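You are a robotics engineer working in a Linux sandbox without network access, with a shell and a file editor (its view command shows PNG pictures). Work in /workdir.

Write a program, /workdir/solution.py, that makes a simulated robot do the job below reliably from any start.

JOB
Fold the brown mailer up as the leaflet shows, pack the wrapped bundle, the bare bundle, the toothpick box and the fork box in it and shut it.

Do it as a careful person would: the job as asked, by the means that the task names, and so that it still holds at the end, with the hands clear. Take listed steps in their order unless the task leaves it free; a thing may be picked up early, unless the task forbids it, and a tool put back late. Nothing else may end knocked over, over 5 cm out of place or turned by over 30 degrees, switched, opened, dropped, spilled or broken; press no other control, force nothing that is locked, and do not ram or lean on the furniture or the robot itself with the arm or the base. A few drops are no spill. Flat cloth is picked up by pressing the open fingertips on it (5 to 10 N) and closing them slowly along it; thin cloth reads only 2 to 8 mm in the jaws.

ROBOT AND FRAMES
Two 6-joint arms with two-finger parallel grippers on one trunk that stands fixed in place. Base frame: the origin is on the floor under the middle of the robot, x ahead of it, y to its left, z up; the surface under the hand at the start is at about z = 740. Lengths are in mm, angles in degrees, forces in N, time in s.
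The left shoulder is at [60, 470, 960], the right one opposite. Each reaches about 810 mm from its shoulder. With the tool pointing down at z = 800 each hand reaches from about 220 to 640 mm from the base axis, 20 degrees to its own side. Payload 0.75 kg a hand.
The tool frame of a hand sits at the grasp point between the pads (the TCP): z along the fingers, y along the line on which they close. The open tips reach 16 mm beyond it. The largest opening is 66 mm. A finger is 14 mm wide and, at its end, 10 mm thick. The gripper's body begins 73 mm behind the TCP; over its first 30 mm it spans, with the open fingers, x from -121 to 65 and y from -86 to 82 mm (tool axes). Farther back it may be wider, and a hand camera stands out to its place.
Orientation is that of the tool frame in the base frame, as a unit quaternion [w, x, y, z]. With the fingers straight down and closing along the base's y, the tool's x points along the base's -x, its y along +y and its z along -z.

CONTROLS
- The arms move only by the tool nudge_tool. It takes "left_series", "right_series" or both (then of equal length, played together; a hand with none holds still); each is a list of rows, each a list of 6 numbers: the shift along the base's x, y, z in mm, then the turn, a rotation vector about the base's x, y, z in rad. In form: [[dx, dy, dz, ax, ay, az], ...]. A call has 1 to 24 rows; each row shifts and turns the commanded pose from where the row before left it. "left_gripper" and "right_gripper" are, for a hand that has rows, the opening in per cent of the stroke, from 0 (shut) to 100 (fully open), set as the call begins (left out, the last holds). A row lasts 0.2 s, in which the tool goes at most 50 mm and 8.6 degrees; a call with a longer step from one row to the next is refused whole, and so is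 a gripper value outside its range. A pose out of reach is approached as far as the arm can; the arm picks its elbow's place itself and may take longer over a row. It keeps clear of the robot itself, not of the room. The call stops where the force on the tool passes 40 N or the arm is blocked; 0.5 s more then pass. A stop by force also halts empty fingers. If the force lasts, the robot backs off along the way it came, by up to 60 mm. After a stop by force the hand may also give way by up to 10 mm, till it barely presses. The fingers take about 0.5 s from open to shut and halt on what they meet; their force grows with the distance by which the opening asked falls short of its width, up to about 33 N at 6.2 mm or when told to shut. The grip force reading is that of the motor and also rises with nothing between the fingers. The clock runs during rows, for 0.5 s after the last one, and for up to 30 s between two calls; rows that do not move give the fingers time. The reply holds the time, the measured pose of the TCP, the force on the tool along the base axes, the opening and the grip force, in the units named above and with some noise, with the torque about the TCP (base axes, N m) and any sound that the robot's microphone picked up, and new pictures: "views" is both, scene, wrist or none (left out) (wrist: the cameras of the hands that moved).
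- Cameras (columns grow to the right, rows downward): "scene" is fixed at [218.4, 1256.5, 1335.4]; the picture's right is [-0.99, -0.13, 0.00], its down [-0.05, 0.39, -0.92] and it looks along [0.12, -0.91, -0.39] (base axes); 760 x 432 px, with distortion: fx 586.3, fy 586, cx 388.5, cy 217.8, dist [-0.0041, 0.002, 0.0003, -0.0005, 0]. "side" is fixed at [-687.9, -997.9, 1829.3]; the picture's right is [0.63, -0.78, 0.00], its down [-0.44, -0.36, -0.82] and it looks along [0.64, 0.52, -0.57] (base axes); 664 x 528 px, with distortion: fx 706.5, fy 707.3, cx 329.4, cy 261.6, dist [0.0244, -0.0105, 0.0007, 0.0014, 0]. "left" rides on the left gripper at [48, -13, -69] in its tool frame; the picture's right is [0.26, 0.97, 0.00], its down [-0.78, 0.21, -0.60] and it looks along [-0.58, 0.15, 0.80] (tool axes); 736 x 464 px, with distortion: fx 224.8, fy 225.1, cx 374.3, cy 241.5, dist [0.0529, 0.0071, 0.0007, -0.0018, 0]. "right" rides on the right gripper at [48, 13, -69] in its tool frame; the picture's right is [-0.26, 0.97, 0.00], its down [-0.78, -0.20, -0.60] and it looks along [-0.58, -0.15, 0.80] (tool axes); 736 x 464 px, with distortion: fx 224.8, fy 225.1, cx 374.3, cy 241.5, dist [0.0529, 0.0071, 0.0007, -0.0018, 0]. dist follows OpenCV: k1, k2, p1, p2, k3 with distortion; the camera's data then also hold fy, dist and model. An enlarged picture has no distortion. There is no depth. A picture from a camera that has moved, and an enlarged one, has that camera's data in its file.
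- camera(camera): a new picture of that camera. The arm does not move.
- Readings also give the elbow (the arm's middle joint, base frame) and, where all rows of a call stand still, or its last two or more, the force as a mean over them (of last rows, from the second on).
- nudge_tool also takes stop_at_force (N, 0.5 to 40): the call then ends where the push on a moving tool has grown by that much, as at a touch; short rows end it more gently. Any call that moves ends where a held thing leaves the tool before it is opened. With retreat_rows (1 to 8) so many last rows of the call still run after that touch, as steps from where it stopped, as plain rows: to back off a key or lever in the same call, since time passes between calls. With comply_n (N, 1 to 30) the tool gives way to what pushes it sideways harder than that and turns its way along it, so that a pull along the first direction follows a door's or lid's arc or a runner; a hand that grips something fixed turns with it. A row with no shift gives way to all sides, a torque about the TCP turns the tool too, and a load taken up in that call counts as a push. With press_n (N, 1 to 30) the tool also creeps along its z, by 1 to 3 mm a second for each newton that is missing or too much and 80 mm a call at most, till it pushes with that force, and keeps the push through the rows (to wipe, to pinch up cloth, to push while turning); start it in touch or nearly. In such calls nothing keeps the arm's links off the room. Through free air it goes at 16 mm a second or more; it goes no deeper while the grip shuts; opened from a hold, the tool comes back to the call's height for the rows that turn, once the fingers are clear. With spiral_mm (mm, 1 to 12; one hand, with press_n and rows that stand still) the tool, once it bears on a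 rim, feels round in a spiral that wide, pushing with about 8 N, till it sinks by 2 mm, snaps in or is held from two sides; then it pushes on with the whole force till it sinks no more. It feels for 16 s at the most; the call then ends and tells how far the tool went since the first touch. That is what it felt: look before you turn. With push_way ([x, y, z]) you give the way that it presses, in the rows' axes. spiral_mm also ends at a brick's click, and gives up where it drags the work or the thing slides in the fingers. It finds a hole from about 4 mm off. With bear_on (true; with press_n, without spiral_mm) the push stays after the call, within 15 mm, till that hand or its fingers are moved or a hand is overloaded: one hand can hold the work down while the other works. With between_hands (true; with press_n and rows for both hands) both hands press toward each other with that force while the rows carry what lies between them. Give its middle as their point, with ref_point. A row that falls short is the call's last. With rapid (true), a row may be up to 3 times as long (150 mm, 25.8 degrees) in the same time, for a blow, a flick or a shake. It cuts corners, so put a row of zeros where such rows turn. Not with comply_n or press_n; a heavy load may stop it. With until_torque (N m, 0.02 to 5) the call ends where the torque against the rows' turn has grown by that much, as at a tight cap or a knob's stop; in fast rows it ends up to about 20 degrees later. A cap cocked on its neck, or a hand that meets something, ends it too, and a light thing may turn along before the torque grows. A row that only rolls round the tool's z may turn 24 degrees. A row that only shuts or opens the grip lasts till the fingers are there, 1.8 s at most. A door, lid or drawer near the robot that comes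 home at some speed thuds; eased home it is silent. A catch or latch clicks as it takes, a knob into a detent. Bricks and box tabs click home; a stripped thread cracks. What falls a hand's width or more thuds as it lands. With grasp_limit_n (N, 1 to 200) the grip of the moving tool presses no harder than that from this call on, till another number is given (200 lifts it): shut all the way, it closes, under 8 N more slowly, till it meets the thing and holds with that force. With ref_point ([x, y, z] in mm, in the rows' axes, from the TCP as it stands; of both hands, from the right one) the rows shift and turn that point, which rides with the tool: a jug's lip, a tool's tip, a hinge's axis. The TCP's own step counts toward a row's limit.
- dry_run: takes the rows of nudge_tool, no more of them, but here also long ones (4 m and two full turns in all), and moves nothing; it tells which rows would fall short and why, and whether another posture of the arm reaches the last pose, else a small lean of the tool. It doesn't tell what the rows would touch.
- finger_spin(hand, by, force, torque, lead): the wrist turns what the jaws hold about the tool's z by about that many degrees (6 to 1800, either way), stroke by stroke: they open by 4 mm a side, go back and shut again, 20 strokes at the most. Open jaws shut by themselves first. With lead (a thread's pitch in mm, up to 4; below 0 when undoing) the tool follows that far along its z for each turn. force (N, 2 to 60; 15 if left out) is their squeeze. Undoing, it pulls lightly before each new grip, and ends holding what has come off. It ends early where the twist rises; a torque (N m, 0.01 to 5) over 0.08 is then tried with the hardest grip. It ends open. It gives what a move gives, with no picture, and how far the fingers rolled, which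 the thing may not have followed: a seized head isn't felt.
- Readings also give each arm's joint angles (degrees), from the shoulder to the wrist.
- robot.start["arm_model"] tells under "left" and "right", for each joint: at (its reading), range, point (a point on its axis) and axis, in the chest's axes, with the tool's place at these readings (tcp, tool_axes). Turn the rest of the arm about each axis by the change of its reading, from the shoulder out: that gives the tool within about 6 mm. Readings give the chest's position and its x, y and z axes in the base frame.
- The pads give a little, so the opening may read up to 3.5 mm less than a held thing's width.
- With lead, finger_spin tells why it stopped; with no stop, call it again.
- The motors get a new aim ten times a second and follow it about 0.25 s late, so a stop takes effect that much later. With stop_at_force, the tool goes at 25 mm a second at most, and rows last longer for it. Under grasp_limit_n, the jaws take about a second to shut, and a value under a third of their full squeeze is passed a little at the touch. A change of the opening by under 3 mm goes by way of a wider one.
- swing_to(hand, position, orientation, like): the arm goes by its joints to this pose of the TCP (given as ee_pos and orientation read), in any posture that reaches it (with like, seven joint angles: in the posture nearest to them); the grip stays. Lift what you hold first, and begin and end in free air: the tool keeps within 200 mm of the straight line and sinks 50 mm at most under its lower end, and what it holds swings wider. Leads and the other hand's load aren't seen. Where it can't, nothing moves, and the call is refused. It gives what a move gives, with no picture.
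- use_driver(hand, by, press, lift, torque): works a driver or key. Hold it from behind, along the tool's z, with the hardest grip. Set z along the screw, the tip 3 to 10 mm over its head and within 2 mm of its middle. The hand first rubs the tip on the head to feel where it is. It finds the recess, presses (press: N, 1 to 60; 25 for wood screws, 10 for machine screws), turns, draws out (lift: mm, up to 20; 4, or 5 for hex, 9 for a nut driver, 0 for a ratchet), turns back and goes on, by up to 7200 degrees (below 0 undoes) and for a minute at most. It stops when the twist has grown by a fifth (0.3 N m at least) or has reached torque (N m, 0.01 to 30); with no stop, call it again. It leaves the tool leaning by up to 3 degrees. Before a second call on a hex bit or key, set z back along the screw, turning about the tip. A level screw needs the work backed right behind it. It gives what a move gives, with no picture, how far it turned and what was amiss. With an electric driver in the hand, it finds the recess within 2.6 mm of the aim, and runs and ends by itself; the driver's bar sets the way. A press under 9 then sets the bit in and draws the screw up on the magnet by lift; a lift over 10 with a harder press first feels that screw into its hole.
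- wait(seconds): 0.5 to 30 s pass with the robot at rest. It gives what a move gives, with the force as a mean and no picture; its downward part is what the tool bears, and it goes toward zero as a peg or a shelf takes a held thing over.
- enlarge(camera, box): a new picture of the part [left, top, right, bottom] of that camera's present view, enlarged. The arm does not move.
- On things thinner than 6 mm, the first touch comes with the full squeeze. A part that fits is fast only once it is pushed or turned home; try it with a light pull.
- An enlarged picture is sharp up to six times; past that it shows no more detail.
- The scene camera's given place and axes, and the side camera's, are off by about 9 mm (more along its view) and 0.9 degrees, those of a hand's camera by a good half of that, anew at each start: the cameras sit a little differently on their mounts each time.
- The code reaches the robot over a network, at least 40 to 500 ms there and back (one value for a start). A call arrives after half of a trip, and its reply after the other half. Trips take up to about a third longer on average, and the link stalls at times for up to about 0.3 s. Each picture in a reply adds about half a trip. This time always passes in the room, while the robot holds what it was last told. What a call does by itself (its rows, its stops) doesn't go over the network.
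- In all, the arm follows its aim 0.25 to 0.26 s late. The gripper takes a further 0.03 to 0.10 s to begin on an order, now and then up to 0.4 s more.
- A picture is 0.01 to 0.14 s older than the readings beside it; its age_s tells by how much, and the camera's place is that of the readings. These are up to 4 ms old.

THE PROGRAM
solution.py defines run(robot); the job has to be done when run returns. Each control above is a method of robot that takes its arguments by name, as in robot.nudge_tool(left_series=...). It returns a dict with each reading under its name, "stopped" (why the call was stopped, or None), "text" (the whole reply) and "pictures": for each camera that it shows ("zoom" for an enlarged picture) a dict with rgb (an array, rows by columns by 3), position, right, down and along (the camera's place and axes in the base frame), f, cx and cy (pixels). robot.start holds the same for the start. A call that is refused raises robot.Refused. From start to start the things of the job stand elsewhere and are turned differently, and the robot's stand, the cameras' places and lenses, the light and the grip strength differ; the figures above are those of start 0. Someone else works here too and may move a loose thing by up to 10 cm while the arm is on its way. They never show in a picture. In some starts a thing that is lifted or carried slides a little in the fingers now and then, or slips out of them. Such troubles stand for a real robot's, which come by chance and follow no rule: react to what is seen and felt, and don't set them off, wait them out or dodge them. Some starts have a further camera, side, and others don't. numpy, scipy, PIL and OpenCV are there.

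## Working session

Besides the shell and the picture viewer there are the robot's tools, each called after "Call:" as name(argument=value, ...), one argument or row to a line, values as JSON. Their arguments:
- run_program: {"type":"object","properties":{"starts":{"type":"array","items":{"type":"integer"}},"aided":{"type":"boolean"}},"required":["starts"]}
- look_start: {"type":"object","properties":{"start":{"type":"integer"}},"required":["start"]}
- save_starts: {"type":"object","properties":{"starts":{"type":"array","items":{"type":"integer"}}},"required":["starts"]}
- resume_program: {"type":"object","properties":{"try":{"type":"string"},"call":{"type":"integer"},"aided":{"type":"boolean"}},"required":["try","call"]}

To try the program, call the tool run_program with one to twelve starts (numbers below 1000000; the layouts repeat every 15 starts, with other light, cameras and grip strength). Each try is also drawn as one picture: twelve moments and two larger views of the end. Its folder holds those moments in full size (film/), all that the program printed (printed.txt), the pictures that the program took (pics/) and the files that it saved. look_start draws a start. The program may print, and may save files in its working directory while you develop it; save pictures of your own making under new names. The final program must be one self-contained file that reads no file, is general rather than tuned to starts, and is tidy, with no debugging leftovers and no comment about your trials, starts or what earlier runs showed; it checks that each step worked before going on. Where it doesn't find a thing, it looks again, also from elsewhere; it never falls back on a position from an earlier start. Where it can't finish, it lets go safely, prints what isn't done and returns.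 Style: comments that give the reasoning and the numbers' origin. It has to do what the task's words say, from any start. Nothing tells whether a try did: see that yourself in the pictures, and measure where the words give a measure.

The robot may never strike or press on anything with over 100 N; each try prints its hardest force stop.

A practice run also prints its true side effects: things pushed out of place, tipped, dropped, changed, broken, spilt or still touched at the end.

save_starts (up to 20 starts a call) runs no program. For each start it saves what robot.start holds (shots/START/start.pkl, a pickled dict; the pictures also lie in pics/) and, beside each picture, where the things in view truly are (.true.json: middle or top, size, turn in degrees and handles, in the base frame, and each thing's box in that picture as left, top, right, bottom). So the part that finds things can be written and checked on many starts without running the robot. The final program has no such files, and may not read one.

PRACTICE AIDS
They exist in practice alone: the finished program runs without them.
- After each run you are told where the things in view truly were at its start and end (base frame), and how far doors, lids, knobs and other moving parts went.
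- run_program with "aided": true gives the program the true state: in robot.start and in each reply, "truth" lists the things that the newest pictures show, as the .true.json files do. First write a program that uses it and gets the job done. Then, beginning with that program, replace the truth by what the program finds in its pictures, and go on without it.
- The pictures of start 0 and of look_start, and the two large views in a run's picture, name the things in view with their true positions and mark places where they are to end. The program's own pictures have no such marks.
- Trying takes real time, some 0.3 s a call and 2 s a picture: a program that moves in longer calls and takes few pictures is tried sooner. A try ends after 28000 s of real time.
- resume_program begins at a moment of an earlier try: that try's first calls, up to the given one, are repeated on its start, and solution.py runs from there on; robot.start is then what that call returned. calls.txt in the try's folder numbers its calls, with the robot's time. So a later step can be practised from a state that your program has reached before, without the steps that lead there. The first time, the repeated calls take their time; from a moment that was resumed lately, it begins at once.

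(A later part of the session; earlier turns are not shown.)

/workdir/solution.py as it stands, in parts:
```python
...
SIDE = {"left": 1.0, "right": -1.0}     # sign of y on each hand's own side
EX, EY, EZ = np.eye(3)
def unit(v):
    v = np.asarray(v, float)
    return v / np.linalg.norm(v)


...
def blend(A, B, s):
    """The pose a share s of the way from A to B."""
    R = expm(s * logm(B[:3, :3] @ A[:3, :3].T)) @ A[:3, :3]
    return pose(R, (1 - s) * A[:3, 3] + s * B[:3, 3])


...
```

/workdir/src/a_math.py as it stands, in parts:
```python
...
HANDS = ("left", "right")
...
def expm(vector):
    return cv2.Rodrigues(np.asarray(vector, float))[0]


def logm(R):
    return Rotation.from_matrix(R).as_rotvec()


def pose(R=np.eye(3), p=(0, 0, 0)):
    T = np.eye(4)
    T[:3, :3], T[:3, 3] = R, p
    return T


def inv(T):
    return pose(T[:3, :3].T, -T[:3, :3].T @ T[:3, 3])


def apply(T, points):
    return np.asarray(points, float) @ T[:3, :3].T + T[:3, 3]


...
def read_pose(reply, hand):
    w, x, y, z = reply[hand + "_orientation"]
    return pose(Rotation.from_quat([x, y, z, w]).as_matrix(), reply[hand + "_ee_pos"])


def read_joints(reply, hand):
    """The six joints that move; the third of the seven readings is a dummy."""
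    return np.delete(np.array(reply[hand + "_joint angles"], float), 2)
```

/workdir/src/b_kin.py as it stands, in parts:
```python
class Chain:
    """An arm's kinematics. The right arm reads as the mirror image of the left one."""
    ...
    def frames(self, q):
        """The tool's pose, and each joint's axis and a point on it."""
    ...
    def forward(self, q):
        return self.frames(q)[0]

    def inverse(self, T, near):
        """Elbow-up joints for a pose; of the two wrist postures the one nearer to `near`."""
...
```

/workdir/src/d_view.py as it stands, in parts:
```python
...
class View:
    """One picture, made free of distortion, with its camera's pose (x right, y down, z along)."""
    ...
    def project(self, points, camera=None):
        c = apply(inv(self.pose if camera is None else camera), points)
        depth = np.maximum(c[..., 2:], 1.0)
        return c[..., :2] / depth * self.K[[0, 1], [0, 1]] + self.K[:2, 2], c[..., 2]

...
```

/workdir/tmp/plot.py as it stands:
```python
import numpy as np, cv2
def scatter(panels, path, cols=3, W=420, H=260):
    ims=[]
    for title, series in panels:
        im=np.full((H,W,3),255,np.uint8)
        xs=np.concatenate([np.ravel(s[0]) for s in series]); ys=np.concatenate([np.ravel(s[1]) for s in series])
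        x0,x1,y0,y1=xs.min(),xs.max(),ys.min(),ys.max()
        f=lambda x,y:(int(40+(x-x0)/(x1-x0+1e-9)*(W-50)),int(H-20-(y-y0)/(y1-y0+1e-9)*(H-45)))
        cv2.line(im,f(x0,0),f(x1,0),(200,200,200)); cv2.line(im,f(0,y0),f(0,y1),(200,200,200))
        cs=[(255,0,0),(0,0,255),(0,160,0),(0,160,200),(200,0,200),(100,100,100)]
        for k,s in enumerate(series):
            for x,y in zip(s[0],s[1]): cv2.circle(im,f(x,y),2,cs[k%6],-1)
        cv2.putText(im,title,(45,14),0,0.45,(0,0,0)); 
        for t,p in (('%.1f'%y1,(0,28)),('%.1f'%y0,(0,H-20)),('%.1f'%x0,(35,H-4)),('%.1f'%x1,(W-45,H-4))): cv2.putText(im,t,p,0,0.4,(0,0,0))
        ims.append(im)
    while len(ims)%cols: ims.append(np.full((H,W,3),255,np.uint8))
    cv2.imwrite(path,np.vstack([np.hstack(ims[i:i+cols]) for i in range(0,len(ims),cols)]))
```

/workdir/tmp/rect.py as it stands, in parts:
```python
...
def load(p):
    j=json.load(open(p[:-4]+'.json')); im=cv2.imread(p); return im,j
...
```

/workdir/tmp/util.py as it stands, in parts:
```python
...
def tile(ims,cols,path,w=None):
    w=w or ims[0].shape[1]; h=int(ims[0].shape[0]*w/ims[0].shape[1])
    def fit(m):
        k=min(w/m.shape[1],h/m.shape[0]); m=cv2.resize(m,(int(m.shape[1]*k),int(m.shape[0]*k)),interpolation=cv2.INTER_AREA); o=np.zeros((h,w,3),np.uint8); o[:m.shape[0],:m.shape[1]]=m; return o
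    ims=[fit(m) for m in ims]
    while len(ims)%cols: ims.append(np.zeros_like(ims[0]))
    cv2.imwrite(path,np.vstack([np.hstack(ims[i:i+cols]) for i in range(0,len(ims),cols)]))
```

View /workdir/tmp/p.png

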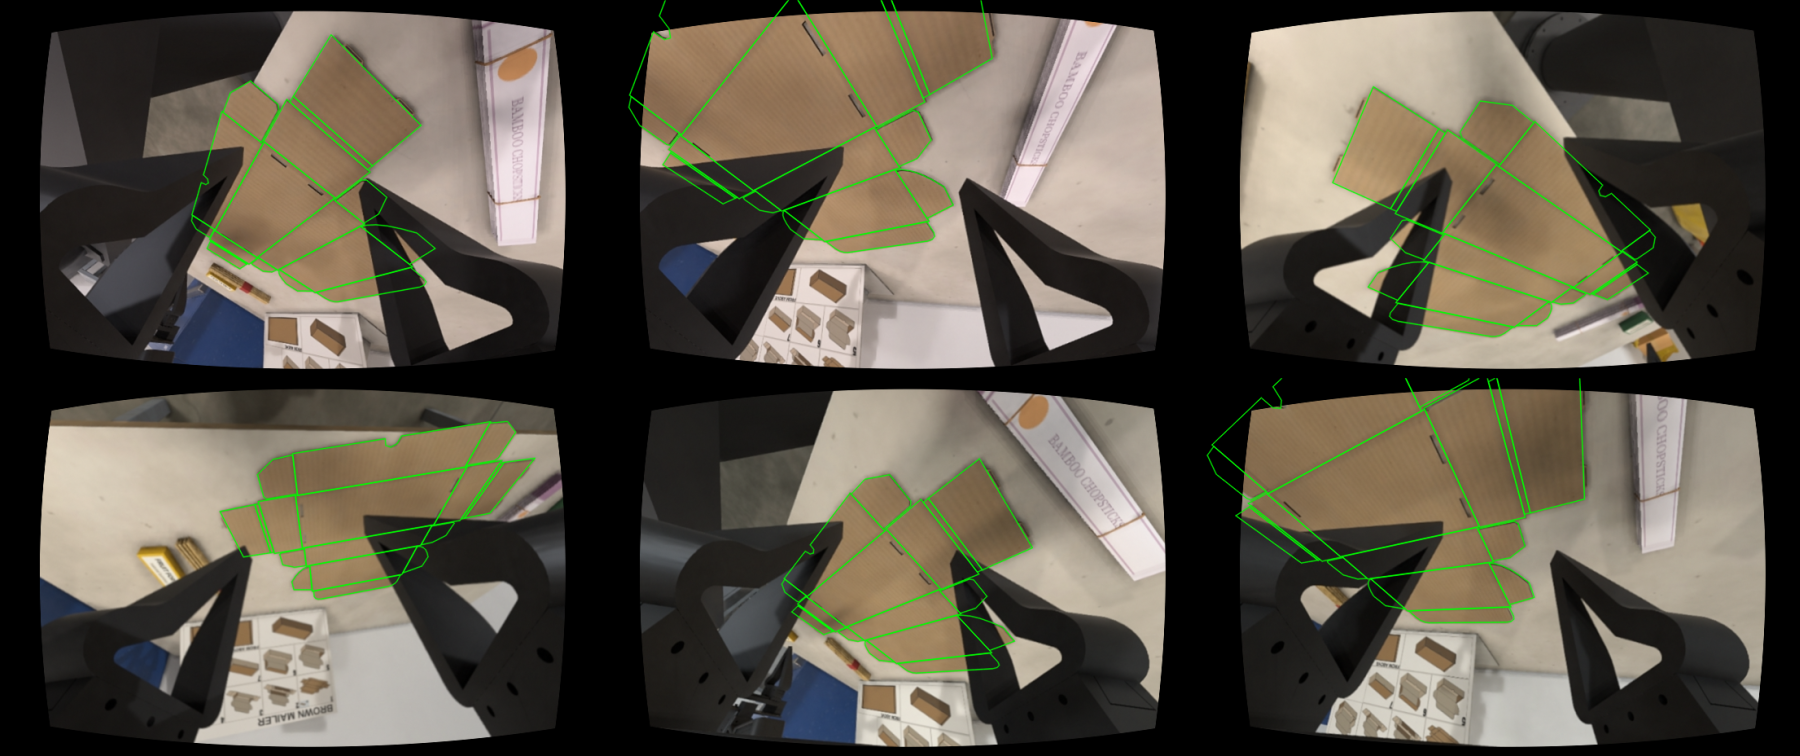

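```bash
cd /workdir; cat > tmp/t7.py <<'E'
exec(open('tmp/util.py').read())
from scipy.optimize import least_squares
cams=pickle.load(open('tmp/cams.pkl','rb'))
def grav(c,q):
    T,ax,pt=c.frames(q)
    el,wr=pt[2],pt[3]
    coms=[(0.8,0.69*el+0.31*c.shoulder,1),(0.32,el+0.35*(wr-el),2),(0.41,el+0.85*(wr-el),3),(0.12,wr+T[:3,2]*45,4),(0.6,apply(T,[-10,0,-90]),5)]
    G=np.zeros(6)
    for m,p,last in coms:
        t=np.einsum('ij,ij->i',np.cross((p-pt)/1000,[0,0,-9.81*m]),ax); G[:last+1]+=t[:last+1]
    return G
if __name__=='__main__':
 for mode in ('off+mount','+sag','+sag+play','+sag+play+base','+sag+play+gain'):
  print(mode)
  for st in (8,2,5):
    s,log=pickle.load(open(f'runs/005_start{st}/log.pkl','rb'))
    for h in HANDS:
        c=Chain(s,h); L=[l for l in cams[st,h] if l[3]>60 and l[5]<0.4]
        D=[]
        for k,Tc,H,a,b,rms,M in L:
            p,r=log[k]; q=c.inverse(read_pose(r,h),read_joints(r,h))
            qs=[c.inverse(T,q) for T in p[h][-2:]]
            D.append((q,np.sign(qs[1]-qs[0]),grav(c,q),Tc,np.linalg.cholesky(H).T,M))
        use=np.r_[np.ones(12),np.ones(6)*('sag' in mode),np.ones(6)*('play' in mode),np.ones(6)*('base' in mode),np.ones(6)*('gain' in mode)]
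        sig=np.r_[[3]*6,[3]*3,[0.5]*3,[1]*6,[1]*6,[3]*3,[0.5]*3,[0.05]*6]
        qm=np.mean([d[0] for d in D],0)
        def errs(x):
            x=x*use; o=[]
            for q,sg,G,Tc,Lh,M in D:
                T=pose(expm(np.radians(x[27:30])),x[24:27])@c.forward(q+x[:6]+x[12:18]*G+x[18:24]*sg+x[30:36]*(q-qm))@M@pose(expm(np.radians(x[9:12])),x[6:9])
                d=inv(Tc)@T; o.append(np.r_[d[:3,3],logm(d[:3,:3])])
            return np.array(o)
        def res(x):
            e=errs(x); return np.r_[(e*np.r_[[1/0.7]*3,[57.3/0.2]*3]).ravel(),x/sig]
        o=least_squares(res,np.zeros(36),loss='soft_l1'); x=o.x; e=errs(x)
        print(' ',st,h[0],len(D),'rms',np.sqrt((e[:,:3]**2).mean(0)),np.degrees(np.sqrt((e[:,3:]**2).mean(0))),*( ['off',x[:6],'mnt',x[6:12],'\n       sag',x[12:18],'play',x[18:24]] if mode=='+sag+play' else []), x[30:] if 'gain' in mode else '')
E
python3 tmp/t7.py
```

```text
off+mount
  8 l 21 rms [1.29 1.37 1.02] [0.27 0.29 0.29] 
  8 r 21 rms [1.22 1.48 1.34] [0.27 0.32 0.25] 
  2 l 21 rms [0.88 1.3  1.01] [0.26 0.2  0.18] 
  2 r 21 rms [0.8  0.83 0.68] [0.2  0.22 0.16] 
  5 l 21 rms [1.06 1.41 0.86] [0.29 0.32 0.18] 
  5 r 20 rms [1.15 1.46 1.01] [0.22 0.21 0.17] 
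+sag
  8 l 21 rms [1.11 1.37 0.87] [0.24 0.32 0.25] 
  8 r 21 rms [1.14 1.25 1.21] [0.25 0.24 0.24] 
  2 l 21 rms [0.83 1.28 1.01] [0.26 0.2  0.18] 
  2 r 21 rms [0.75 0.79 0.69] [0.21 0.2  0.14] 
  5 l 21 rms [0.99 1.43 0.77] [0.27 0.34 0.16] 
  5 r 20 rms [1.11 0.94 0.72] [0.25 0.21 0.16] 
+sag+play
  8 l 21 rms [0.98 1.08 0.81] [0.23 0.3  0.25] off [-1.21  0.65 -0.65  3.03  1.19  1.72] mnt [ 0.76 -2.16 -0.74 -0.48  0.12  0.03] 
       sag [ 0.   -0.12  0.11  0.94  0.39 -0.57] play [-0.11 -0.04 -0.14 -0.12 -0.14 -0.13] 
  8 r 21 rms [1.08 1.22 1.13] [0.22 0.25 0.21] off [ 0.57 -2.77  1.13  1.19 -3.79  0.57] mnt [ 2.99  0.81 -3.27 -0.42 -0.46 -0.36] 
       sag [-0.    0.14  0.27  1.23  0.75 -0.1 ] play [-0.    0.05 -0.03 -0.22 -0.08 -0.11] 
  2 l 21 rms [0.84 1.21 0.98] [0.27 0.19 0.18] off [-1.05 -0.48  0.58  2.44 -0.29  0.71] mnt [ 4.37  2.89 -9.44  0.01 -0.29 -0.4 ] 
       sag [-0.    0.   -0.    0.22  0.13 -0.37] play [ 0.01 -0.06 -0.05 -0.06 -0.01 -0.04] 
  2 r 21 rms [0.7  0.77 0.68] [0.21 0.19 0.14] off [ 0.69 -0.93  0.25 -0.25 -2.02  1.32] mnt [ 3.88 -0.05 -5.6  -0.59  0.28  0.18] 
       sag [-0.    0.04  0.19  0.58  0.02 -0.29] play [ 0.03  0.02  0.04 -0.06  0.01  0.03] 
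  5 l 21 rms [0.97 1.12 0.65] [0.29 0.26 0.17] off [-0.27  0.41 -0.13  0.57  0.27 -0.56] mnt [-0.76  0.5   6.46 -0.13 -0.01  0.03] 
       sag [ 0.   -0.08  0.05  0.42  0.25 -0.54] play [-0.06 -0.08 -0.12 -0.15 -0.03 -0.21] 
  5 r 20 rms [1.   0.91 0.65] [0.21 0.18 0.14] off [ 0.23  1.26 -1.55 -1.54  1.01  2.88] mnt [ 2.27  0.89 -5.55  0.19  0.07  0.08] 
       sag [ 0.   -0.16  0.46  0.13 -0.47  0.04] play [-0.09 -0.09 -0.09 -0.13 -0.11 -0.11] 
+sag+play+base
  8 l 21 rms [0.89 1.1  0.77] [0.23 0.27 0.26] 
  8 r 21 rms [0.76 0.64 0.63] [0.2  0.17 0.15] 
  2 l 21 rms [0.68 1.18 0.86] [0.25 0.14 0.17] 
  2 r 21 rms [0.54 0.51 0.48] [0.12 0.11 0.08] 
  5 l 21 rms [0.88 1.12 0.64] [0.25 0.22 0.2 ] 
  5 r 20 rms [0.71 0.83 0.59] [0.2  0.15 0.12] 
+sag+play+gain
  8 l 21 rms [0.98 1.05 0.78] [0.22 0.29 0.22] [-0.    0.01 -0.01 -0.01 -0.01  0.  ]
  8 r 21 rms [0.9  1.11 1.01] [0.21 0.27 0.18] [ 0.01  0.05 -0.01 -0.02 -0.01  0.  ]
  2 l 21 rms [0.78 1.21 0.99] [0.26 0.18 0.18] [ 0.    0.01 -0.   -0.   -0.01  0.  ]
  2 r 21 rms [0.71 0.73 0.56] [0.21 0.19 0.13] [ 0.01  0.03 -0.   -0.01 -0.    0.  ]
  5 l 21 rms [0.95 1.06 0.67] [0.28 0.25 0.15] [-0.    0.   -0.01 -0.01 -0.01  0.  ]
  5 r 20 rms [0.69 0.93 0.66] [0.22 0.16 0.15] [-0.02 -0.01  0.   -0.01  0.   -0.  ]
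```

```bash
cd /workdir; cat > tmp/t8.py <<'E'
__name__='x'
exec(open('tmp/t7.py').read())
from plot import scatter
DOWN=np.diag([-1.,1,-1])
data=[]
for st in (8,2,5):
    s,log=pickle.load(open(f'runs/005_start{st}/log.pkl','rb'))
    for h in HANDS:
        c=Chain(s,h); q0=read_joints(s,h); T0=read_pose(s,h)
        print(st,h,(inv(T0)@View(s['pictures'][h]).given)[:3].ravel(), 'G0',grav(c,q0))
        Q=np.array([c.inverse(read_pose(r,h),read_joints(r,h)) for p,r in log]); D=np.diff(np.vstack([q0,Q]),axis=0)
        dR=T0[:3,:3].T@DOWN
        QC=[];V=[];JI=[]
        for (p,r),q in zip(log,Q):
            qs=[c.inverse(pose(T[:3,:3]@dR,T[:3,3]),q) for T in p[h][-2:]]; V.append(qs[1]-qs[0]); QC.append(qs[1])
            T=pose(p[h][-1][:3,:3]@dR,p[h][-1][:3,3])
            JI.append(np.array([c.inverse(pose(T[:3,:3],T[:3,3]+e*3),q)-qs[1] for e in np.eye(3)]).T/3)
        V=np.array(V); good=(np.abs(D)>0.5)&(np.sign(D)==np.sign(V))
        data.append((np.array(QC)-Q,np.array(JI),V,np.array([grav(c,q) for q in Q]),good,np.array([np.array(r[h+'_ft_force']) for p,r in log])))
def model(x,k):
    E,JI,V,G,good,F=data[k]; off=x[24+3*k:27+3*k]
    lag=E+JI@off
    return lag, -x[:6]*G+np.sign(V)*(x[6:12]+x[12:18]*np.abs(G))+x[18:24]*V
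def res(x): return np.concatenate([((lambda a:a[0]-a[1])(model(x,k))*data[k][4]).ravel() for k in range(6)]+[x[:24]*0.05])
o=least_squares(res,np.zeros(42),loss='soft_l1',f_scale=0.2); x=o.x
print('a',np.round(x[:6],3).tolist(),'\nc',np.round(x[6:12],3).tolist(),'\nb',np.round(x[12:18],3).tolist(),'\nv',x[18:24],'\noff',x[24:].reshape(-1,3))
R=o.fun[:-24].reshape(-1,6); print(np.sqrt((R**2).sum(0)/(R!=0).sum(0)))
for k in range(6):
    lag,pr=model(x,k); g=data[k][4]; V=data[k][2]
    print(k,[(round(np.mean((lag-pr)[g[:,j]&(V[:,j]>0),j]),2).item(),round(np.mean((lag-pr)[g[:,j]&(V[:,j]<0),j]),2).item()) for j in range(6)])
scatter([('j%d lag vs G'%j,[(data[k][3][data[k][4][:,j],j],model(x,k)[0][data[k][4][:,j],j]) for k in range(6)]) for j in (1,2,4)]+[('j%d lag vs V'%j,[(data[k][2][data[k][4][:,j],j],model(x,k)[0][data[k][4][:,j],j]) for k in range(6)]) for j in (0,1,2,3,4,5)],'tmp/p.png')
E
python3 tmp/t8.py
```

```text
8 left [  0.26  -0.78  -0.58  47.1    0.97   0.21   0.15 -12.43   0.    -0.6    0.8  -70.02] G0 [ 0.    5.71  3.5   0.04  0.03 -0.  ]
8 right [ -0.26  -0.78  -0.58  47.92   0.97  -0.21  -0.15  13.     0.    -0.6    0.8  -70.15] G0 [ 0.    6.5   3.5   0.05  0.03 -0.  ]
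2 left [  0.26  -0.78  -0.58  47.83   0.97   0.21   0.15 -13.5   -0.    -0.6    0.8  -69.86] G0 [ 0.    6.13  3.49  0.04  0.03 -0.  ]
2 right [ -0.26  -0.78  -0.58  47.51   0.97  -0.21  -0.15  12.19   0.    -0.6    0.8  -69.95] G0 [ 0.    6.54  3.45  0.04  0.03 -0.  ]
5 left [  0.25  -0.78  -0.58  48.     0.97   0.2    0.15 -12.64  -0.    -0.6    0.8  -69.83] G0 [ 0.    6.54  3.47  0.04  0.03 -0.  ]
5 right [ -0.26  -0.77  -0.58  47.89   0.97  -0.21  -0.16  12.3    0.    -0.6    0.8  -69.64] G0 [ 0.    6.4   3.48  0.05  0.02 -0.  ]
a [0.0, 0.153, 0.069, -0.879, 0.382, 2.634] 
c [0.154, 0.414, -0.088, 0.17, 0.327, 0.166] 
b [-0.0, 0.12, 0.185, -0.358, -0.277, 2.041] 
v [0.05 0.03 0.05 0.06 0.01 0.02] 
off [[ 0.01  2.52  5.64]
 [ 0.05 -3.14  7.09]
 [ 1.72  1.11  6.16]
 [ 1.64 -2.28  5.43]
 [ 2.14  0.93  5.84]
 [ 0.76 -3.52  5.85]]
[0.22 0.2  0.32 0.51 0.33 0.44]
0 [(-0.07, -0.15), (-0.03, -0.03), (-0.03, 0.08), (-0.3, -0.36), (-0.06, -0.1), (0.14, 0.16)]
1 [(-0.15, -0.16), (0.05, 0.06), (-0.08, 0.02), (-0.44, -0.44), (0.05, 0.12), (0.06, 0.12)]
2 [(-0.16, -0.09), (-0.08, -0.01), (-0.05, -0.01), (-0.17, -0.29), (-0.11, -0.11), (0.11, 0.07)]
3 [(-0.28, -0.27), (0.07, 0.04), (0.03, -0.0), (-0.29, -0.4), (-0.0, -0.03), (0.18, 0.16)]
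4 [(-0.08, -0.16), (-0.04, -0.09), (0.04, -0.1), (-0.21, -0.36), (-0.12, -0.09), (0.19, 0.15)]
5 [(-0.24, -0.16), (0.04, -0.06), (0.01, -0.04), (-0.35, -0.48), (-0.02, 0.05), (0.19, 0.15)]
```

View /workdir/tmp/p.png

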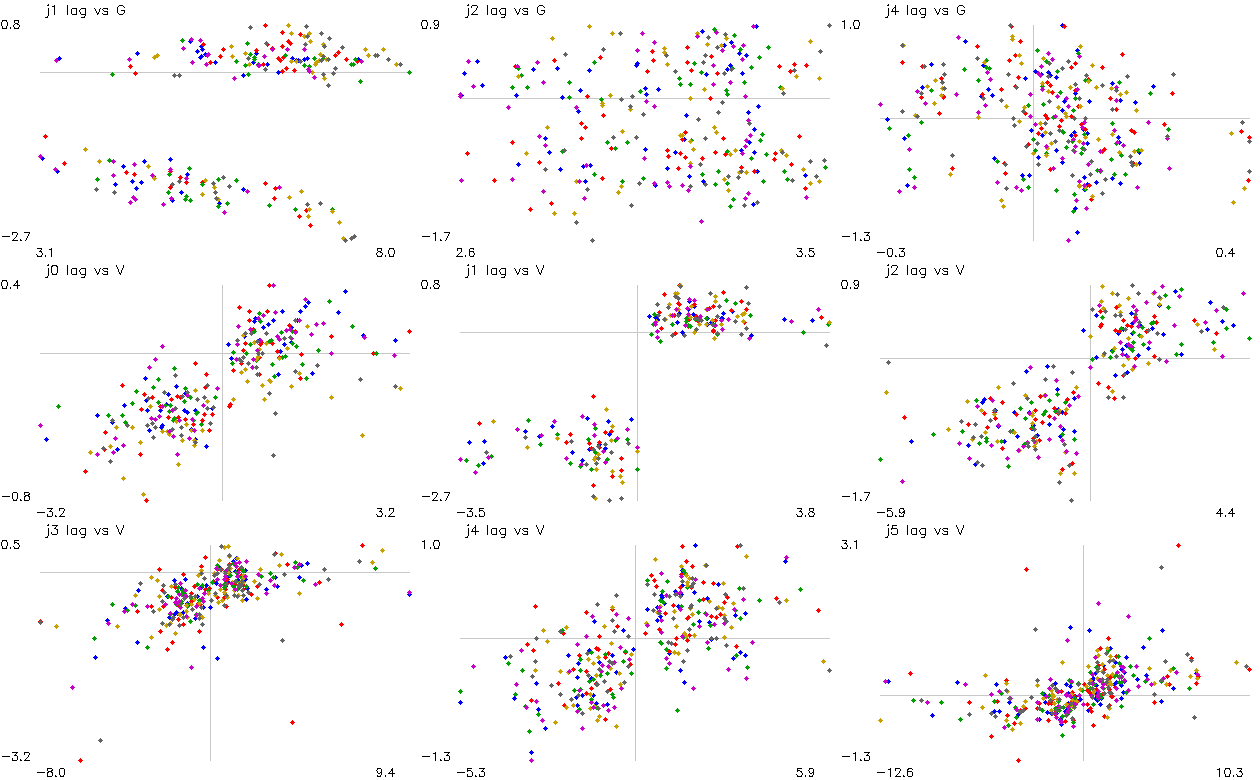

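```bash
cd /workdir; cat > tmp/t8.py <<'E'
__name__='x'
exec(open('tmp/t7.py').read())
from plot import scatter
data=[]
def jac(c,q):
    T,ax,pt=c.frames(q); return np.radians(np.c_[np.cross(ax,T[:3,3]-pt),ax@T[:3,:3]].T)   # position in base, turn in tool axes
for st in (8,2,5):
    s,log=pickle.load(open(f'runs/005_start{st}/log.pkl','rb'))
    for h in HANDS:
        c=Chain(s,h); q0=read_joints(s,h)
        Q=np.array([c.inverse(read_pose(r,h),read_joints(r,h)) for p,r in log]); D=np.diff(np.vstack([q0,Q]),axis=0)
        QC=[];V=[];JI=[]
        for (p,r),q in zip(log,Q):
            qs=[c.inverse(T,q) for T in p[h][-2:]]; V.append(qs[1]-qs[0]); QC.append(qs[1])
            JI.append(np.linalg.solve(jac(c,qs[1]),jac(c,q0)))
        V=np.array(V); good=(np.abs(D)>0.5)&(np.sign(D)==np.sign(V))&(np.abs(Q[:,4:5])>25)
        data.append((np.array(QC)-Q,np.array(JI),V,np.array([grav(c,q) for q in Q]),good))
def model(x,k):
    E,JI,V,G,good=data[k]; off=x[24+6*k:30+6*k]
    return E+JI@off, -x[:6]*G+np.sign(V)*(x[6:12]+x[12:18]*np.abs(G))+x[18:24]*V
def res(x): return np.concatenate([((lambda a:a[0]-a[1])(model(x,k))*data[k][4]).ravel() for k in range(6)]+[x[:24]*np.r_[[1,.05,.05,1,1,1]*1,[0.05]*6,[1,.05,.05,3,3,3],[0.05]*6]])
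o=least_squares(res,np.zeros(60),loss='soft_l1',f_scale=0.2); x=o.x
print('a',np.round(x[:6],3).tolist(),'\nc',np.round(x[6:12],3).tolist(),'\nb',np.round(x[12:18],3).tolist(),'\nv',x[18:24],'\noff',x[24:].reshape(-1,6))
R=o.fun[:-24].reshape(-1,6); print(np.sqrt((R**2).sum(0)/(R!=0).sum(0)))
for k in range(6):
    lag,pr=model(x,k); g=data[k][4]; V=data[k][2]
    print(k,[(round(np.mean((lag-pr)[g[:,j]&(V[:,j]>0),j]),2).item(),round(np.mean((lag-pr)[g[:,j]&(V[:,j]<0),j]),2).item()) for j in range(6)])
scatter([('j%d lag vs G'%j,[(data[k][3][data[k][4][:,j],j],model(x,k)[0][data[k][4][:,j],j]) for k in range(6)]) for j in (1,2,4)]+[('j%d lag vs V'%j,[(data[k][2][data[k][4][:,j],j],model(x,k)[0][data[k][4][:,j],j]) for k in range(6)]) for j in (0,2,4)],'tmp/p.png')
E
python3 tmp/t8.py
```

```text
a [0.0, 0.202, 0.083, 0.41, 0.179, 0.041] 
c [0.17, 0.655, -0.093, 0.154, 0.293, 0.181] 
b [-0.0, 0.083, 0.184, -0.029, -0.017, 0.002] 
v [0.04 0.03 0.04 0.05 0.02 0.03] 
off [[-0.01 -0.9  -0.28  0.07  0.13  0.11]
 [ 0.02 -1.22 -0.08 -0.05  0.02  0.07]
 [-0.1  -0.55 -0.74  0.07  0.24  0.02]
 [ 0.02 -1.17  0.11  0.05 -0.32 -0.04]
 [-0.07 -0.76 -0.32  0.12 -0.02 -0.11]
 [ 0.06 -1.15  0.04 -0.13 -0.09  0.01]]
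[0.12 0.17 0.26 0.17 0.23 0.26]
0 [(0.03, -0.02), (-0.05, 0.01), (-0.07, 0.05), (0.03, 0.07), (-0.02, -0.02), (0.01, 0.01)]
1 [(-0.0, -0.04), (0.0, 0.01), (-0.05, -0.01), (0.02, 0.02), (0.03, 0.05), (-0.03, 0.03)]
2 [(-0.08, 0.02), (-0.02, 0.08), (-0.03, 0.05), (-0.03, 0.01), (-0.03, 0.01), (0.03, -0.0)]
3 [(-0.02, -0.03), (0.02, -0.03), (0.06, -0.04), (0.07, 0.01), (0.02, -0.06), (-0.02, 0.02)]
4 [(0.04, -0.01), (-0.04, -0.01), (0.03, -0.06), (0.06, 0.07), (-0.02, 0.04), (0.02, 0.02)]
5 [(-0.05, 0.03), (0.05, -0.12), (0.09, -0.03), (0.01, -0.0), (0.01, 0.03), (-0.0, 0.01)]
```

View /workdir/tmp/p.png

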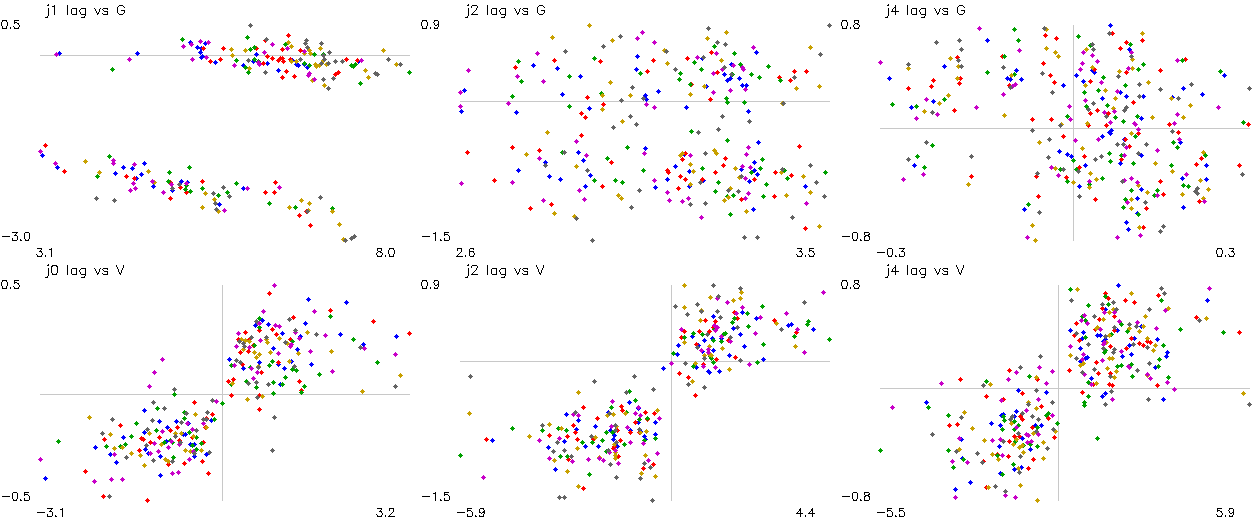

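```bash
cd /workdir
cat > src/f_arm.py <<'E'


# ---------------------------------------------------------------------------
# Moving the arms
# ---------------------------------------------------------------------------
# A joint rests behind its command by sag and friction. In degrees, fitted to logged free moves:
# SAG per N m of the arm's own weight, and DRAG plus LOAD_DRAG per N m against the way it last turned.
SAG = np.array([0, 0.2, 0.083, 0.3, 0.18, 0])
DRAG = np.array([0.17, 0.62, 0.0, 0.15, 0.28, 0.18])
LOAD_DRAG = np.array([0, 0.08, 0.15, 0, 0, 0])
TIP = 16.0                               # the fingertips reach this far beyond the TCP


class Arm:
    """Turns wanted true poses into commanded ones, and readings into true poses."""

    def __init__(self, start, hand):
        self.name = hand
        self.chain = Chain(start, hand)
        self.offset = np.zeros(6)        # true joint angles less their readings
        self.given_mount = inv(read_pose(start, hand)) @ View(start["pictures"][hand]).given
        self.mount = self.given_mount    # the camera in the tool frame
        self.update(start)
        self.aim = self.joints.copy()    # the readings that the last row asked for
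        self.heading = np.zeros(6)       # -1..1: which way each joint last turned
        self.trim = np.zeros(6)          # what is learnt of the lag beyond the fitted figures
        self.sent = self.command(self.aim)

    def update(self, reply):
        self.joints = self.chain.inverse(read_pose(reply, self.name), read_joints(reply, self.name))
        self.opening = reply[self.name + "_opening"]
        self.force = np.array(reply[self.name + "_ft_force"])

    @property
    def pose(self):
        return self.chain.forward(self.joints + self.offset)

    @property
    def goal(self):
        return self.chain.forward(self.aim + self.offset)

    def margin(self, T):
        return self.chain.margin(T, self.aim)

    def weight_torque(self, q):
        """N m at each joint, from rough link masses (kg) of an arm of this size."""
        T, axes, points = self.chain.frames(q)
        elbow, wrist = points[2], points[3]
        links = ((0.8, 0.69 * elbow + 0.31 * points[0], 2), (0.32, 0.65 * elbow + 0.35 * wrist, 3),
                 (0.41, 0.15 * elbow + 0.85 * wrist, 4), (0.72, apply(T, [-8, 0, -100]), 6))
        torque = np.zeros(6)
        for mass, centre, carried_by in links:
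            torque[:carried_by] += (np.cross(centre - points, -0.00981 * mass * EZ) * axes).sum(1)[:carried_by]
        return torque

    def command(self, q):
        load = self.weight_torque(q)
        return self.chain.forward(q - SAG * load + self.heading * (DRAG + LOAD_DRAG * np.abs(load)) + self.trim)

    def row(self, T):
        """The row that brings the tool to the true pose T."""
        q = self.chain.inverse(T, self.aim + self.offset) - self.offset
        self.heading = np.clip(self.heading + (q - self.aim) / 0.15, -1, 1)
        self.aim = q
        before, self.sent = self.sent, self.command(q)
        return [*(self.sent[:3, 3] - before[:3, 3]), *logm(self.sent[:3, :3] @ before[:3, :3].T)]


def hand_pose(tip, along, across):
    """The TCP pose with the middle of the fingertips at `tip`, fingers pointing `along`, camera toward `across`."""
    z = unit(along)
    x = unit(across - z * np.dot(across, z))
    return pose(np.column_stack([x, np.cross(z, x), z]), np.asarray(tip, float) - TIP * z)


def tip_of(T):
    return apply(T, [0, 0, TIP])


class Rig:
    """Both arms, moved together along paths of true poses."""

    def __init__(self, robot):
        self.robot = robot
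        self.arms = {hand: Arm(robot.start, hand) for hand in HANDS}
        self.reply = robot.start

    def move(self, paths, speed=120.0, grip=None, free=(), views=None, pause=0, **options):
        """Runs each hand through its list of poses; the k-th poses of both hands are reached together.

        Hands named in `free` end in free air, so what they miss their aim by is learnt as trim.
        """
        paths = {hand: [path] if isinstance(path, np.ndarray) else list(path) for hand, path in paths.items()}
        steps = {hand: [] for hand in paths}
        last = {hand: self.arms[hand].goal for hand in paths}
        for k in range(max(map(len, paths.values()))):
            goal = {hand: path[min(k, len(path) - 1)] for hand, path in paths.items()}
            # A row lasts 0.2 s. One degree counts as 5 mm, which leaves the lag's share room within a row's limits.
            length = max(max(np.linalg.norm(goal[h][:3, 3] - last[h][:3, 3]),
                             5 * np.degrees(np.linalg.norm(logm(goal[h][:3, :3] @ last[h][:3, :3].T)))) for h in paths)
            count = max(1, int(np.ceil(length / (0.2 * speed) - 0.05)))
            for hand in paths:
                steps[hand] += [blend(last[hand], goal[hand], (i + 1) / count) for i in range(count)]
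            last = goal
        for hand in paths:
            steps[hand] += [last[hand]] * pause
        total = len(next(iter(steps.values())))
        for first in range(0, total, 24):
            call = {hand + "_series": [self.arms[hand].row(T) for T in steps[hand][first:first + 24]] for hand in paths}
            if first == 0:
                call.update({hand + "_gripper": float(np.clip(mm / 0.66, 0, 100)) for hand, mm in (grip or {}).items()})
            if views and first + 24 >= total:
                call["views"] = views
            self.reply = self.robot.nudge_tool(**call, **options)
            for arm in self.arms.values():
                arm.update(self.reply)
            TRACE(self, paths)
        for hand in free:
            arm = self.arms[hand]
            arm.trim += 0.6 * np.clip(arm.aim - arm.joints, -0.6, 0.6)
        return self.reply
E
cat > src/y_debug.py <<'E'


import pickle
_LOG = []
_T0 = time.time()
def LOG(*a):
    _LOG.append(' '.join(np.array2string(np.asarray(x), precision=1, suppress_small=True, max_line_width=300) if isinstance(x, np.ndarray) else ('%.2f' % x if isinstance(x, float) else str(x)) for x in a))
    open('log.txt', 'w').write('\n'.join(_LOG) + '\n')
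_CALLS = [0]
def TRACE(rig, paths):
    r = rig.reply
    o = ['  t=%.1f' % r['time_s']]
    for h in paths:
        a = rig.arms[h]
        F = getattr(rig, 'frame', np.eye(4))
        o += [h[0].upper(), apply(inv(F), tip_of(a.pose)), 'err', (tip_of(a.pose) - tip_of(a.goal)) @ F[:3, :3], 'F', np.round(a.force).astype(int), 'op', '%.1f' % a.opening]
    if r['stopped']: o += ['STOPPED', r['stopped']]
    extra = [l for l in r['text'].split('\n') if not l.startswith(('time_s', 'left', 'right', 'chest')) and l.strip()]
    LOG(*o, *[e[:150] for e in extra if 'picture' not in e and 'camera' not in e])
def ANG(r):
    return ' '.join('%s=%d' % (t['name'][13:].replace('left ', 'L').replace('right ', 'R').replace(' wall', '').replace(' ', '_'), t['now']) for t in r.get('truth', []) if 'now' in t and abs(t['now']) > 0.5) + ' | ' + ' '.join('%s yaw %s tilt %s' % (t['centre'], t['yaw'], t['tilt']) for t in r.get('truth', []) if t['name'] == 'brown mailer')
E
cat > build.sh <<'E'
#!/bin/sh
# usage: build.sh exp/eNN.py
cd /workdir; cat src/[a-y]_*.py "$@" > solution.py; python3 -m py_compile solution.py
E
chmod +x build.sh
cat > exp/e02.py <<'E'


def run(robot):
    rig=Rig(robot); R=rig.arms['right']; L=rig.arms['left']
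    sc=View(robot.start['pictures']['scene']); out=[]
    def zoom(p,w):
        uv,_=sc.project(np.array(p)); b=[uv[0]-w/2,uv[1]-w*0.284,uv[0]+w/2,uv[1]+w*0.284]
        r=robot.enlarge(camera='scene',box=[int(x) for x in b]); out.append((r['pictures']['zoom'],R.pose,R.opening))
    tip=np.array([400,-170,900.]); d=unit((tip-sc.pose[:3,3])*[1,1,0]); view=unit(tip-sc.pose[:3,3]); down=sc.pose[:3,1]
    down=unit(-EZ-view*(view@-EZ))
    for ac,g in ((-d,66),(-d,0),(np.cross(EZ,d),66),(np.cross(EZ,d),0)):
        rig.move({'right':hand_pose(tip,down,ac)},grip={'right':g},free=['right'],pause=3)
        rig.move({'right':R.goal},free=['right'])
        zoom(tip+[0,0,45],200)
        zoom(tip+[0,0,15],110)
        if ac@d<-0.5:
            r=robot.enlarge(camera='right',box=[250,130,500,290]); out.append((r['pictures']['zoom'],R.pose,R.opening))
    pickle.dump(out,open('out.pkl','wb'))
    rng=np.random.default_rng(0)
    for k in range(14):
        rig.move({h:hand_pose([rng.uniform(300,430),SIDE[h]*rng.uniform(120,200),rng.uniform(800,860)],[rng.normal()*.2,rng.normal()*.2,-1],np.array([-1,SIDE[h]*.6,0])) for h in HANDS},free=HANDS)
        rig.move({h:pose(p=rng.normal(size=3)*4)@rig.arms[h].goal for h in HANDS},free=HANDS,speed=40)
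    LOG(R.trim*10,L.trim*10)
E
./build.sh exp/e02.py
```

```text
(no output)
```

Call:
run_program(
  starts=[8],
)

```text
start 8: the program ran to its end; ended at 72 s after 46 calls; force stops 0; side effects: none; picture: runs/006_start8/film.png
truly, at the start (base frame, mm): brown mailer middle [362.0, 15.0, 741.0], turned -82.0 degrees; wrapped bundle middle [416.0, 317.0, 750.0], turned -105.0 degrees; brown mailer inside top [366.0, 15.0, 743.0], turned -82.0 degrees; bare bundle middle [493.0, -303.0, 750.0], turned -83.0 degrees; toothpick box middle [379.0, 445.0, 750.0], turned 5.0 degrees; fork box middle [455.0, -371.0, 750.0], turned -2.0 degrees; brown mailer right front ear middle [301.0, -153.0, 741.0], turned to -0.0 degrees (shut 90.0, open 0.0); brown mailer right outer wall middle [384.0, -150.0, 741.0], turned to 0.0 degrees (shut 90.0, open 0.0); brown mailer right wall top middle [388.0, -181.0, 741.0], turned to 0.0 degrees (shut 90.0, open 0.0); brown mailer left outer wall middle [339.0, 179.0, 741.0], turned to 0.0 degrees (shut 90.0, open 0.0); brown mailer front wall middle [279.0, 4.0, 741.0], turned to -0.0 degrees (shut 90.0, open 0.0); brown mailer right inner wall middle [393.0, -212.0, 741.0], turned to 0.0 degrees (shut 90.0, open 0.0); brown mailer left wall top middle [335.0, 211.0, 741.0], turned to 0.0 degrees (shut 90.0, open 0.0); brown mailer left front ear middle [259.0, 161.0, 741.0], turned to -0.0 degrees (shut 90.0, open 0.0); brown mailer right back ear middle [465.0, -131.0, 741.0], turned to 0.0 degrees (shut 90.0, open 0.0); brown mailer left inner wall middle [331.0, 242.0, 741.0], turned to 0.0 degrees (shut 90.0, open 0.0)
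truly, at the end (base frame, mm): brown mailer middle [362.0, 15.0, 741.0], turned -82.0 degrees; wrapped bundle middle [416.0, 317.0, 750.0], turned -105.0 degrees; brown mailer inside top [366.0, 15.0, 743.0], turned -82.0 degrees; bare bundle middle [493.0, -303.0, 750.0], turned -83.0 degrees; toothpick box middle [379.0, 445.0, 750.0], turned 5.0 degrees; fork box middle [455.0, -371.0, 750.0], turned -2.0 degrees; brown mailer left back ear middle [422.0, 183.0, 741.0], turned to 0.0 degrees (shut 90.0, open 0.0); brown mailer left outer wall middle [339.0, 179.0, 741.0], turned to 0.0 degrees (shut 90.0, open 0.0); brown mailer left wall top middle [335.0, 211.0, 741.0], turned to 0.0 degrees (shut 90.0, open 0.0); brown mailer right wall top middle [388.0, -181.0, 741.0], turned to 0.0 degrees (shut 90.0, open 0.0); brown mailer right outer wall middle [384.0, -150.0, 741.0], turned to 0.0 degrees (shut 90.0, open 0.0); brown mailer right inner wall middle [393.0, -212.0, 741.0], turned to 0.0 degrees (shut 90.0, open 0.0); brown mailer left inner wall middle [331.0, 242.0, 741.0], turned to 0.0 degrees (shut 90.0, open 0.0); brown mailer right back ear middle [465.0, -131.0, 741.0], turned to 0.0 degrees (shut 90.0, open 0.0); brown mailer left lid wing middle [508.0, 183.0, 741.0], turned to 0.0 degrees (shut 90.0, open 0.0); brown mailer left front ear middle [259.0, 161.0, 741.0], turned to -0.0 degrees (shut 90.0, open 0.0)
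truly, parts that move: brown mailer right front ear turns from 90 (shut) to 0 (open) degrees: -0 at the start, -0 to -0 on the way, -0 at the end; brown mailer right outer wall turns from 90 (shut) to 0 (open) degrees: 0 at the start, 0 to 0 on the way, 0 at the end; brown mailer right wall top turns from 90 (shut) to 0 (open) degrees: 0 at the start, 0 to 0 on the way, 0 at the end; brown mailer left outer wall turns from 90 (shut) to 0 (open) degrees: 0 at the start, 0 to 0 on the way, 0 at the end; brown mailer front wall turns from 90 (shut) to 0 (open) degrees: -0 at the start, -0 to -0 on the way, -0 at the end; brown mailer right inner wall turns from 90 (shut) to 0 (open) degrees: 0 at the start, 0 to 0 on the way, 0 at the end; brown mailer left wall top turns from 90 (shut) to 0 (open) degrees: 0 at the start, 0 to 0 on the way, 0 at the end; brown mailer left front ear turns from 90 (shut) to 0 (open) degrees: -0 at the start, -0 to -0 on the way, -0 at the end
```

```bash
cd /workdir; tail -14 runs/006_start8/log.txt | cut -c1-170; python3 - <<'E'
exec(open('tmp/util.py').read())
out=pickle.load(open('runs/006_start8/out.pkl','rb'))
ims=[]
for p,T,o in out:
    v=View(p); im=(255*(v.rgb[...,::-1]/255.)**0.55).astype(np.uint8).copy()
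    d=v.project(tip_of(T))[1]; s=v.K[0,0]/d
    cv2.line(im,(10,20),(int(10+10*s),20),(0,0,255),2); cv2.putText(im,'10mm=%.1fpx op %.1f'%(10*s,o),(10,45),0,0.6,(0,0,255),2)
    ims.append(im)
tile([ims[i] for i in (0,4,8,1,2,5)],3,'tmp/p.png',640)
E
```

```text
  t=52.7 L [398.4 155.5 854.2] err [-0.4  0.2 -1. ] F [-12  13  -2] op 66.0 R [ 304.6 -152.7  826.4] err [-1.   0.6 -0.4] F [ 7 11 -4] op 0.4
  t=54.6 L [371.7 184.  833.4] err [-0.3 -0.8 -0.3] F [ 10 -11  -2] op 66.0 R [ 407.1 -170.2  857.4] err [ 0.8 -0.1 -0.2] F [-9 -7  1] op 0.4
  t=55.9 L [362.1 190.2 834.2] err [-0.4  0.5 -0.8] F [ 10 -10  -3] op 66.0 R [ 407.2 -170.4  857.7] err [-0.8 -1.8 -1.4] F [-8 -6  0] op 0.4
  t=58.2 L [407.6 154.5 849.7] err [ 0.6  1.2 -0.1] F [-11   8   0] op 66.0 R [ 311.1 -171.6  817.2] err [0.9 0.6 0.8] F [-7 -9  2] op 0.4
  t=59.6 L [407.8 147.9 851.2] err [0.9 0.6 0.2] F [-11   9  -1] op 66.0 R [ 310.4 -176.6  806. ] err [ 0.6  0.3 -0.8] F [1 2 5] op 0.4
  t=61.9 L [426.5 181.2 818.9] err [-0.5 -0.9  0.3] F [-12  12   1] op 66.0 R [ 413.1 -160.9  821. ] err [-1.5 -0.   0.3] F [ 9  9 -5] op 0.4
  t=63.0 L [430.8 182.  822.3] err [-0.4 -0.3  0.1] F [-12  12   1] op 66.0 R [ 415.9 -160.   820.1] err [-0.2 -1.6  0.1] F [-8 -8  3] op 0.4
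  t=64.9 L [398.  188.2 815. ] err [ 0.8 -0.6  0.2] F [ 10 -10  -4] op 66.0 R [ 394.6 -132.6  824.6] err [1.7 0.7 0.9] F [-11  -8   1] op 0.4
  t=66.3 L [394.8 193.9 815.7] err [-0.6 -0.5 -0.5] F [ 11 -10  -4] op 66.0 R [ 391.  -140.2  818.8] err [0.  0.9 0.2] F [11 11 -3] op 0.4
  t=68.2 L [373.5 121.6 845.6] err [-0.8  1.1 -0.8] F [  9 -10  -4] op 66.0 R [ 341.1 -134.8  841. ] err [-0.5  0.2  0.6] F [ -9 -10   0] op 0.4
  t=69.2 L [368.  123.2 849.2] err [ 0.2 -0.2 -0.4] F [ 9 -9 -4] op 66.0 R [ 338.8 -134.2  835.2] err [-0.9  0.2 -0. ] F [2 1 4] op 0.4
  t=71.0 L [393.9 126.5 823.8] err [-0.5 -0.5  0.1] F [-6  9  3] op 66.0 R [ 418.2 -181.5  855. ] err [-0.5 -0.2  0.1] F [ 0  0 -5] op 0.4
  t=72.3 L [391.2 139.5 824.2] err [0.4 0.2 0.8] F [  7 -10  -4] op 66.0 R [ 410.5 -184.   856.9] err [-0.1 -0.2 -0.7] F [13 11 -3] op 0.4
[-2.4 -2.3 -0.9  1.6  1.9 -3.3] [-1.7 -3.4  3.4 -3.3 -4.3 -0.3]
```

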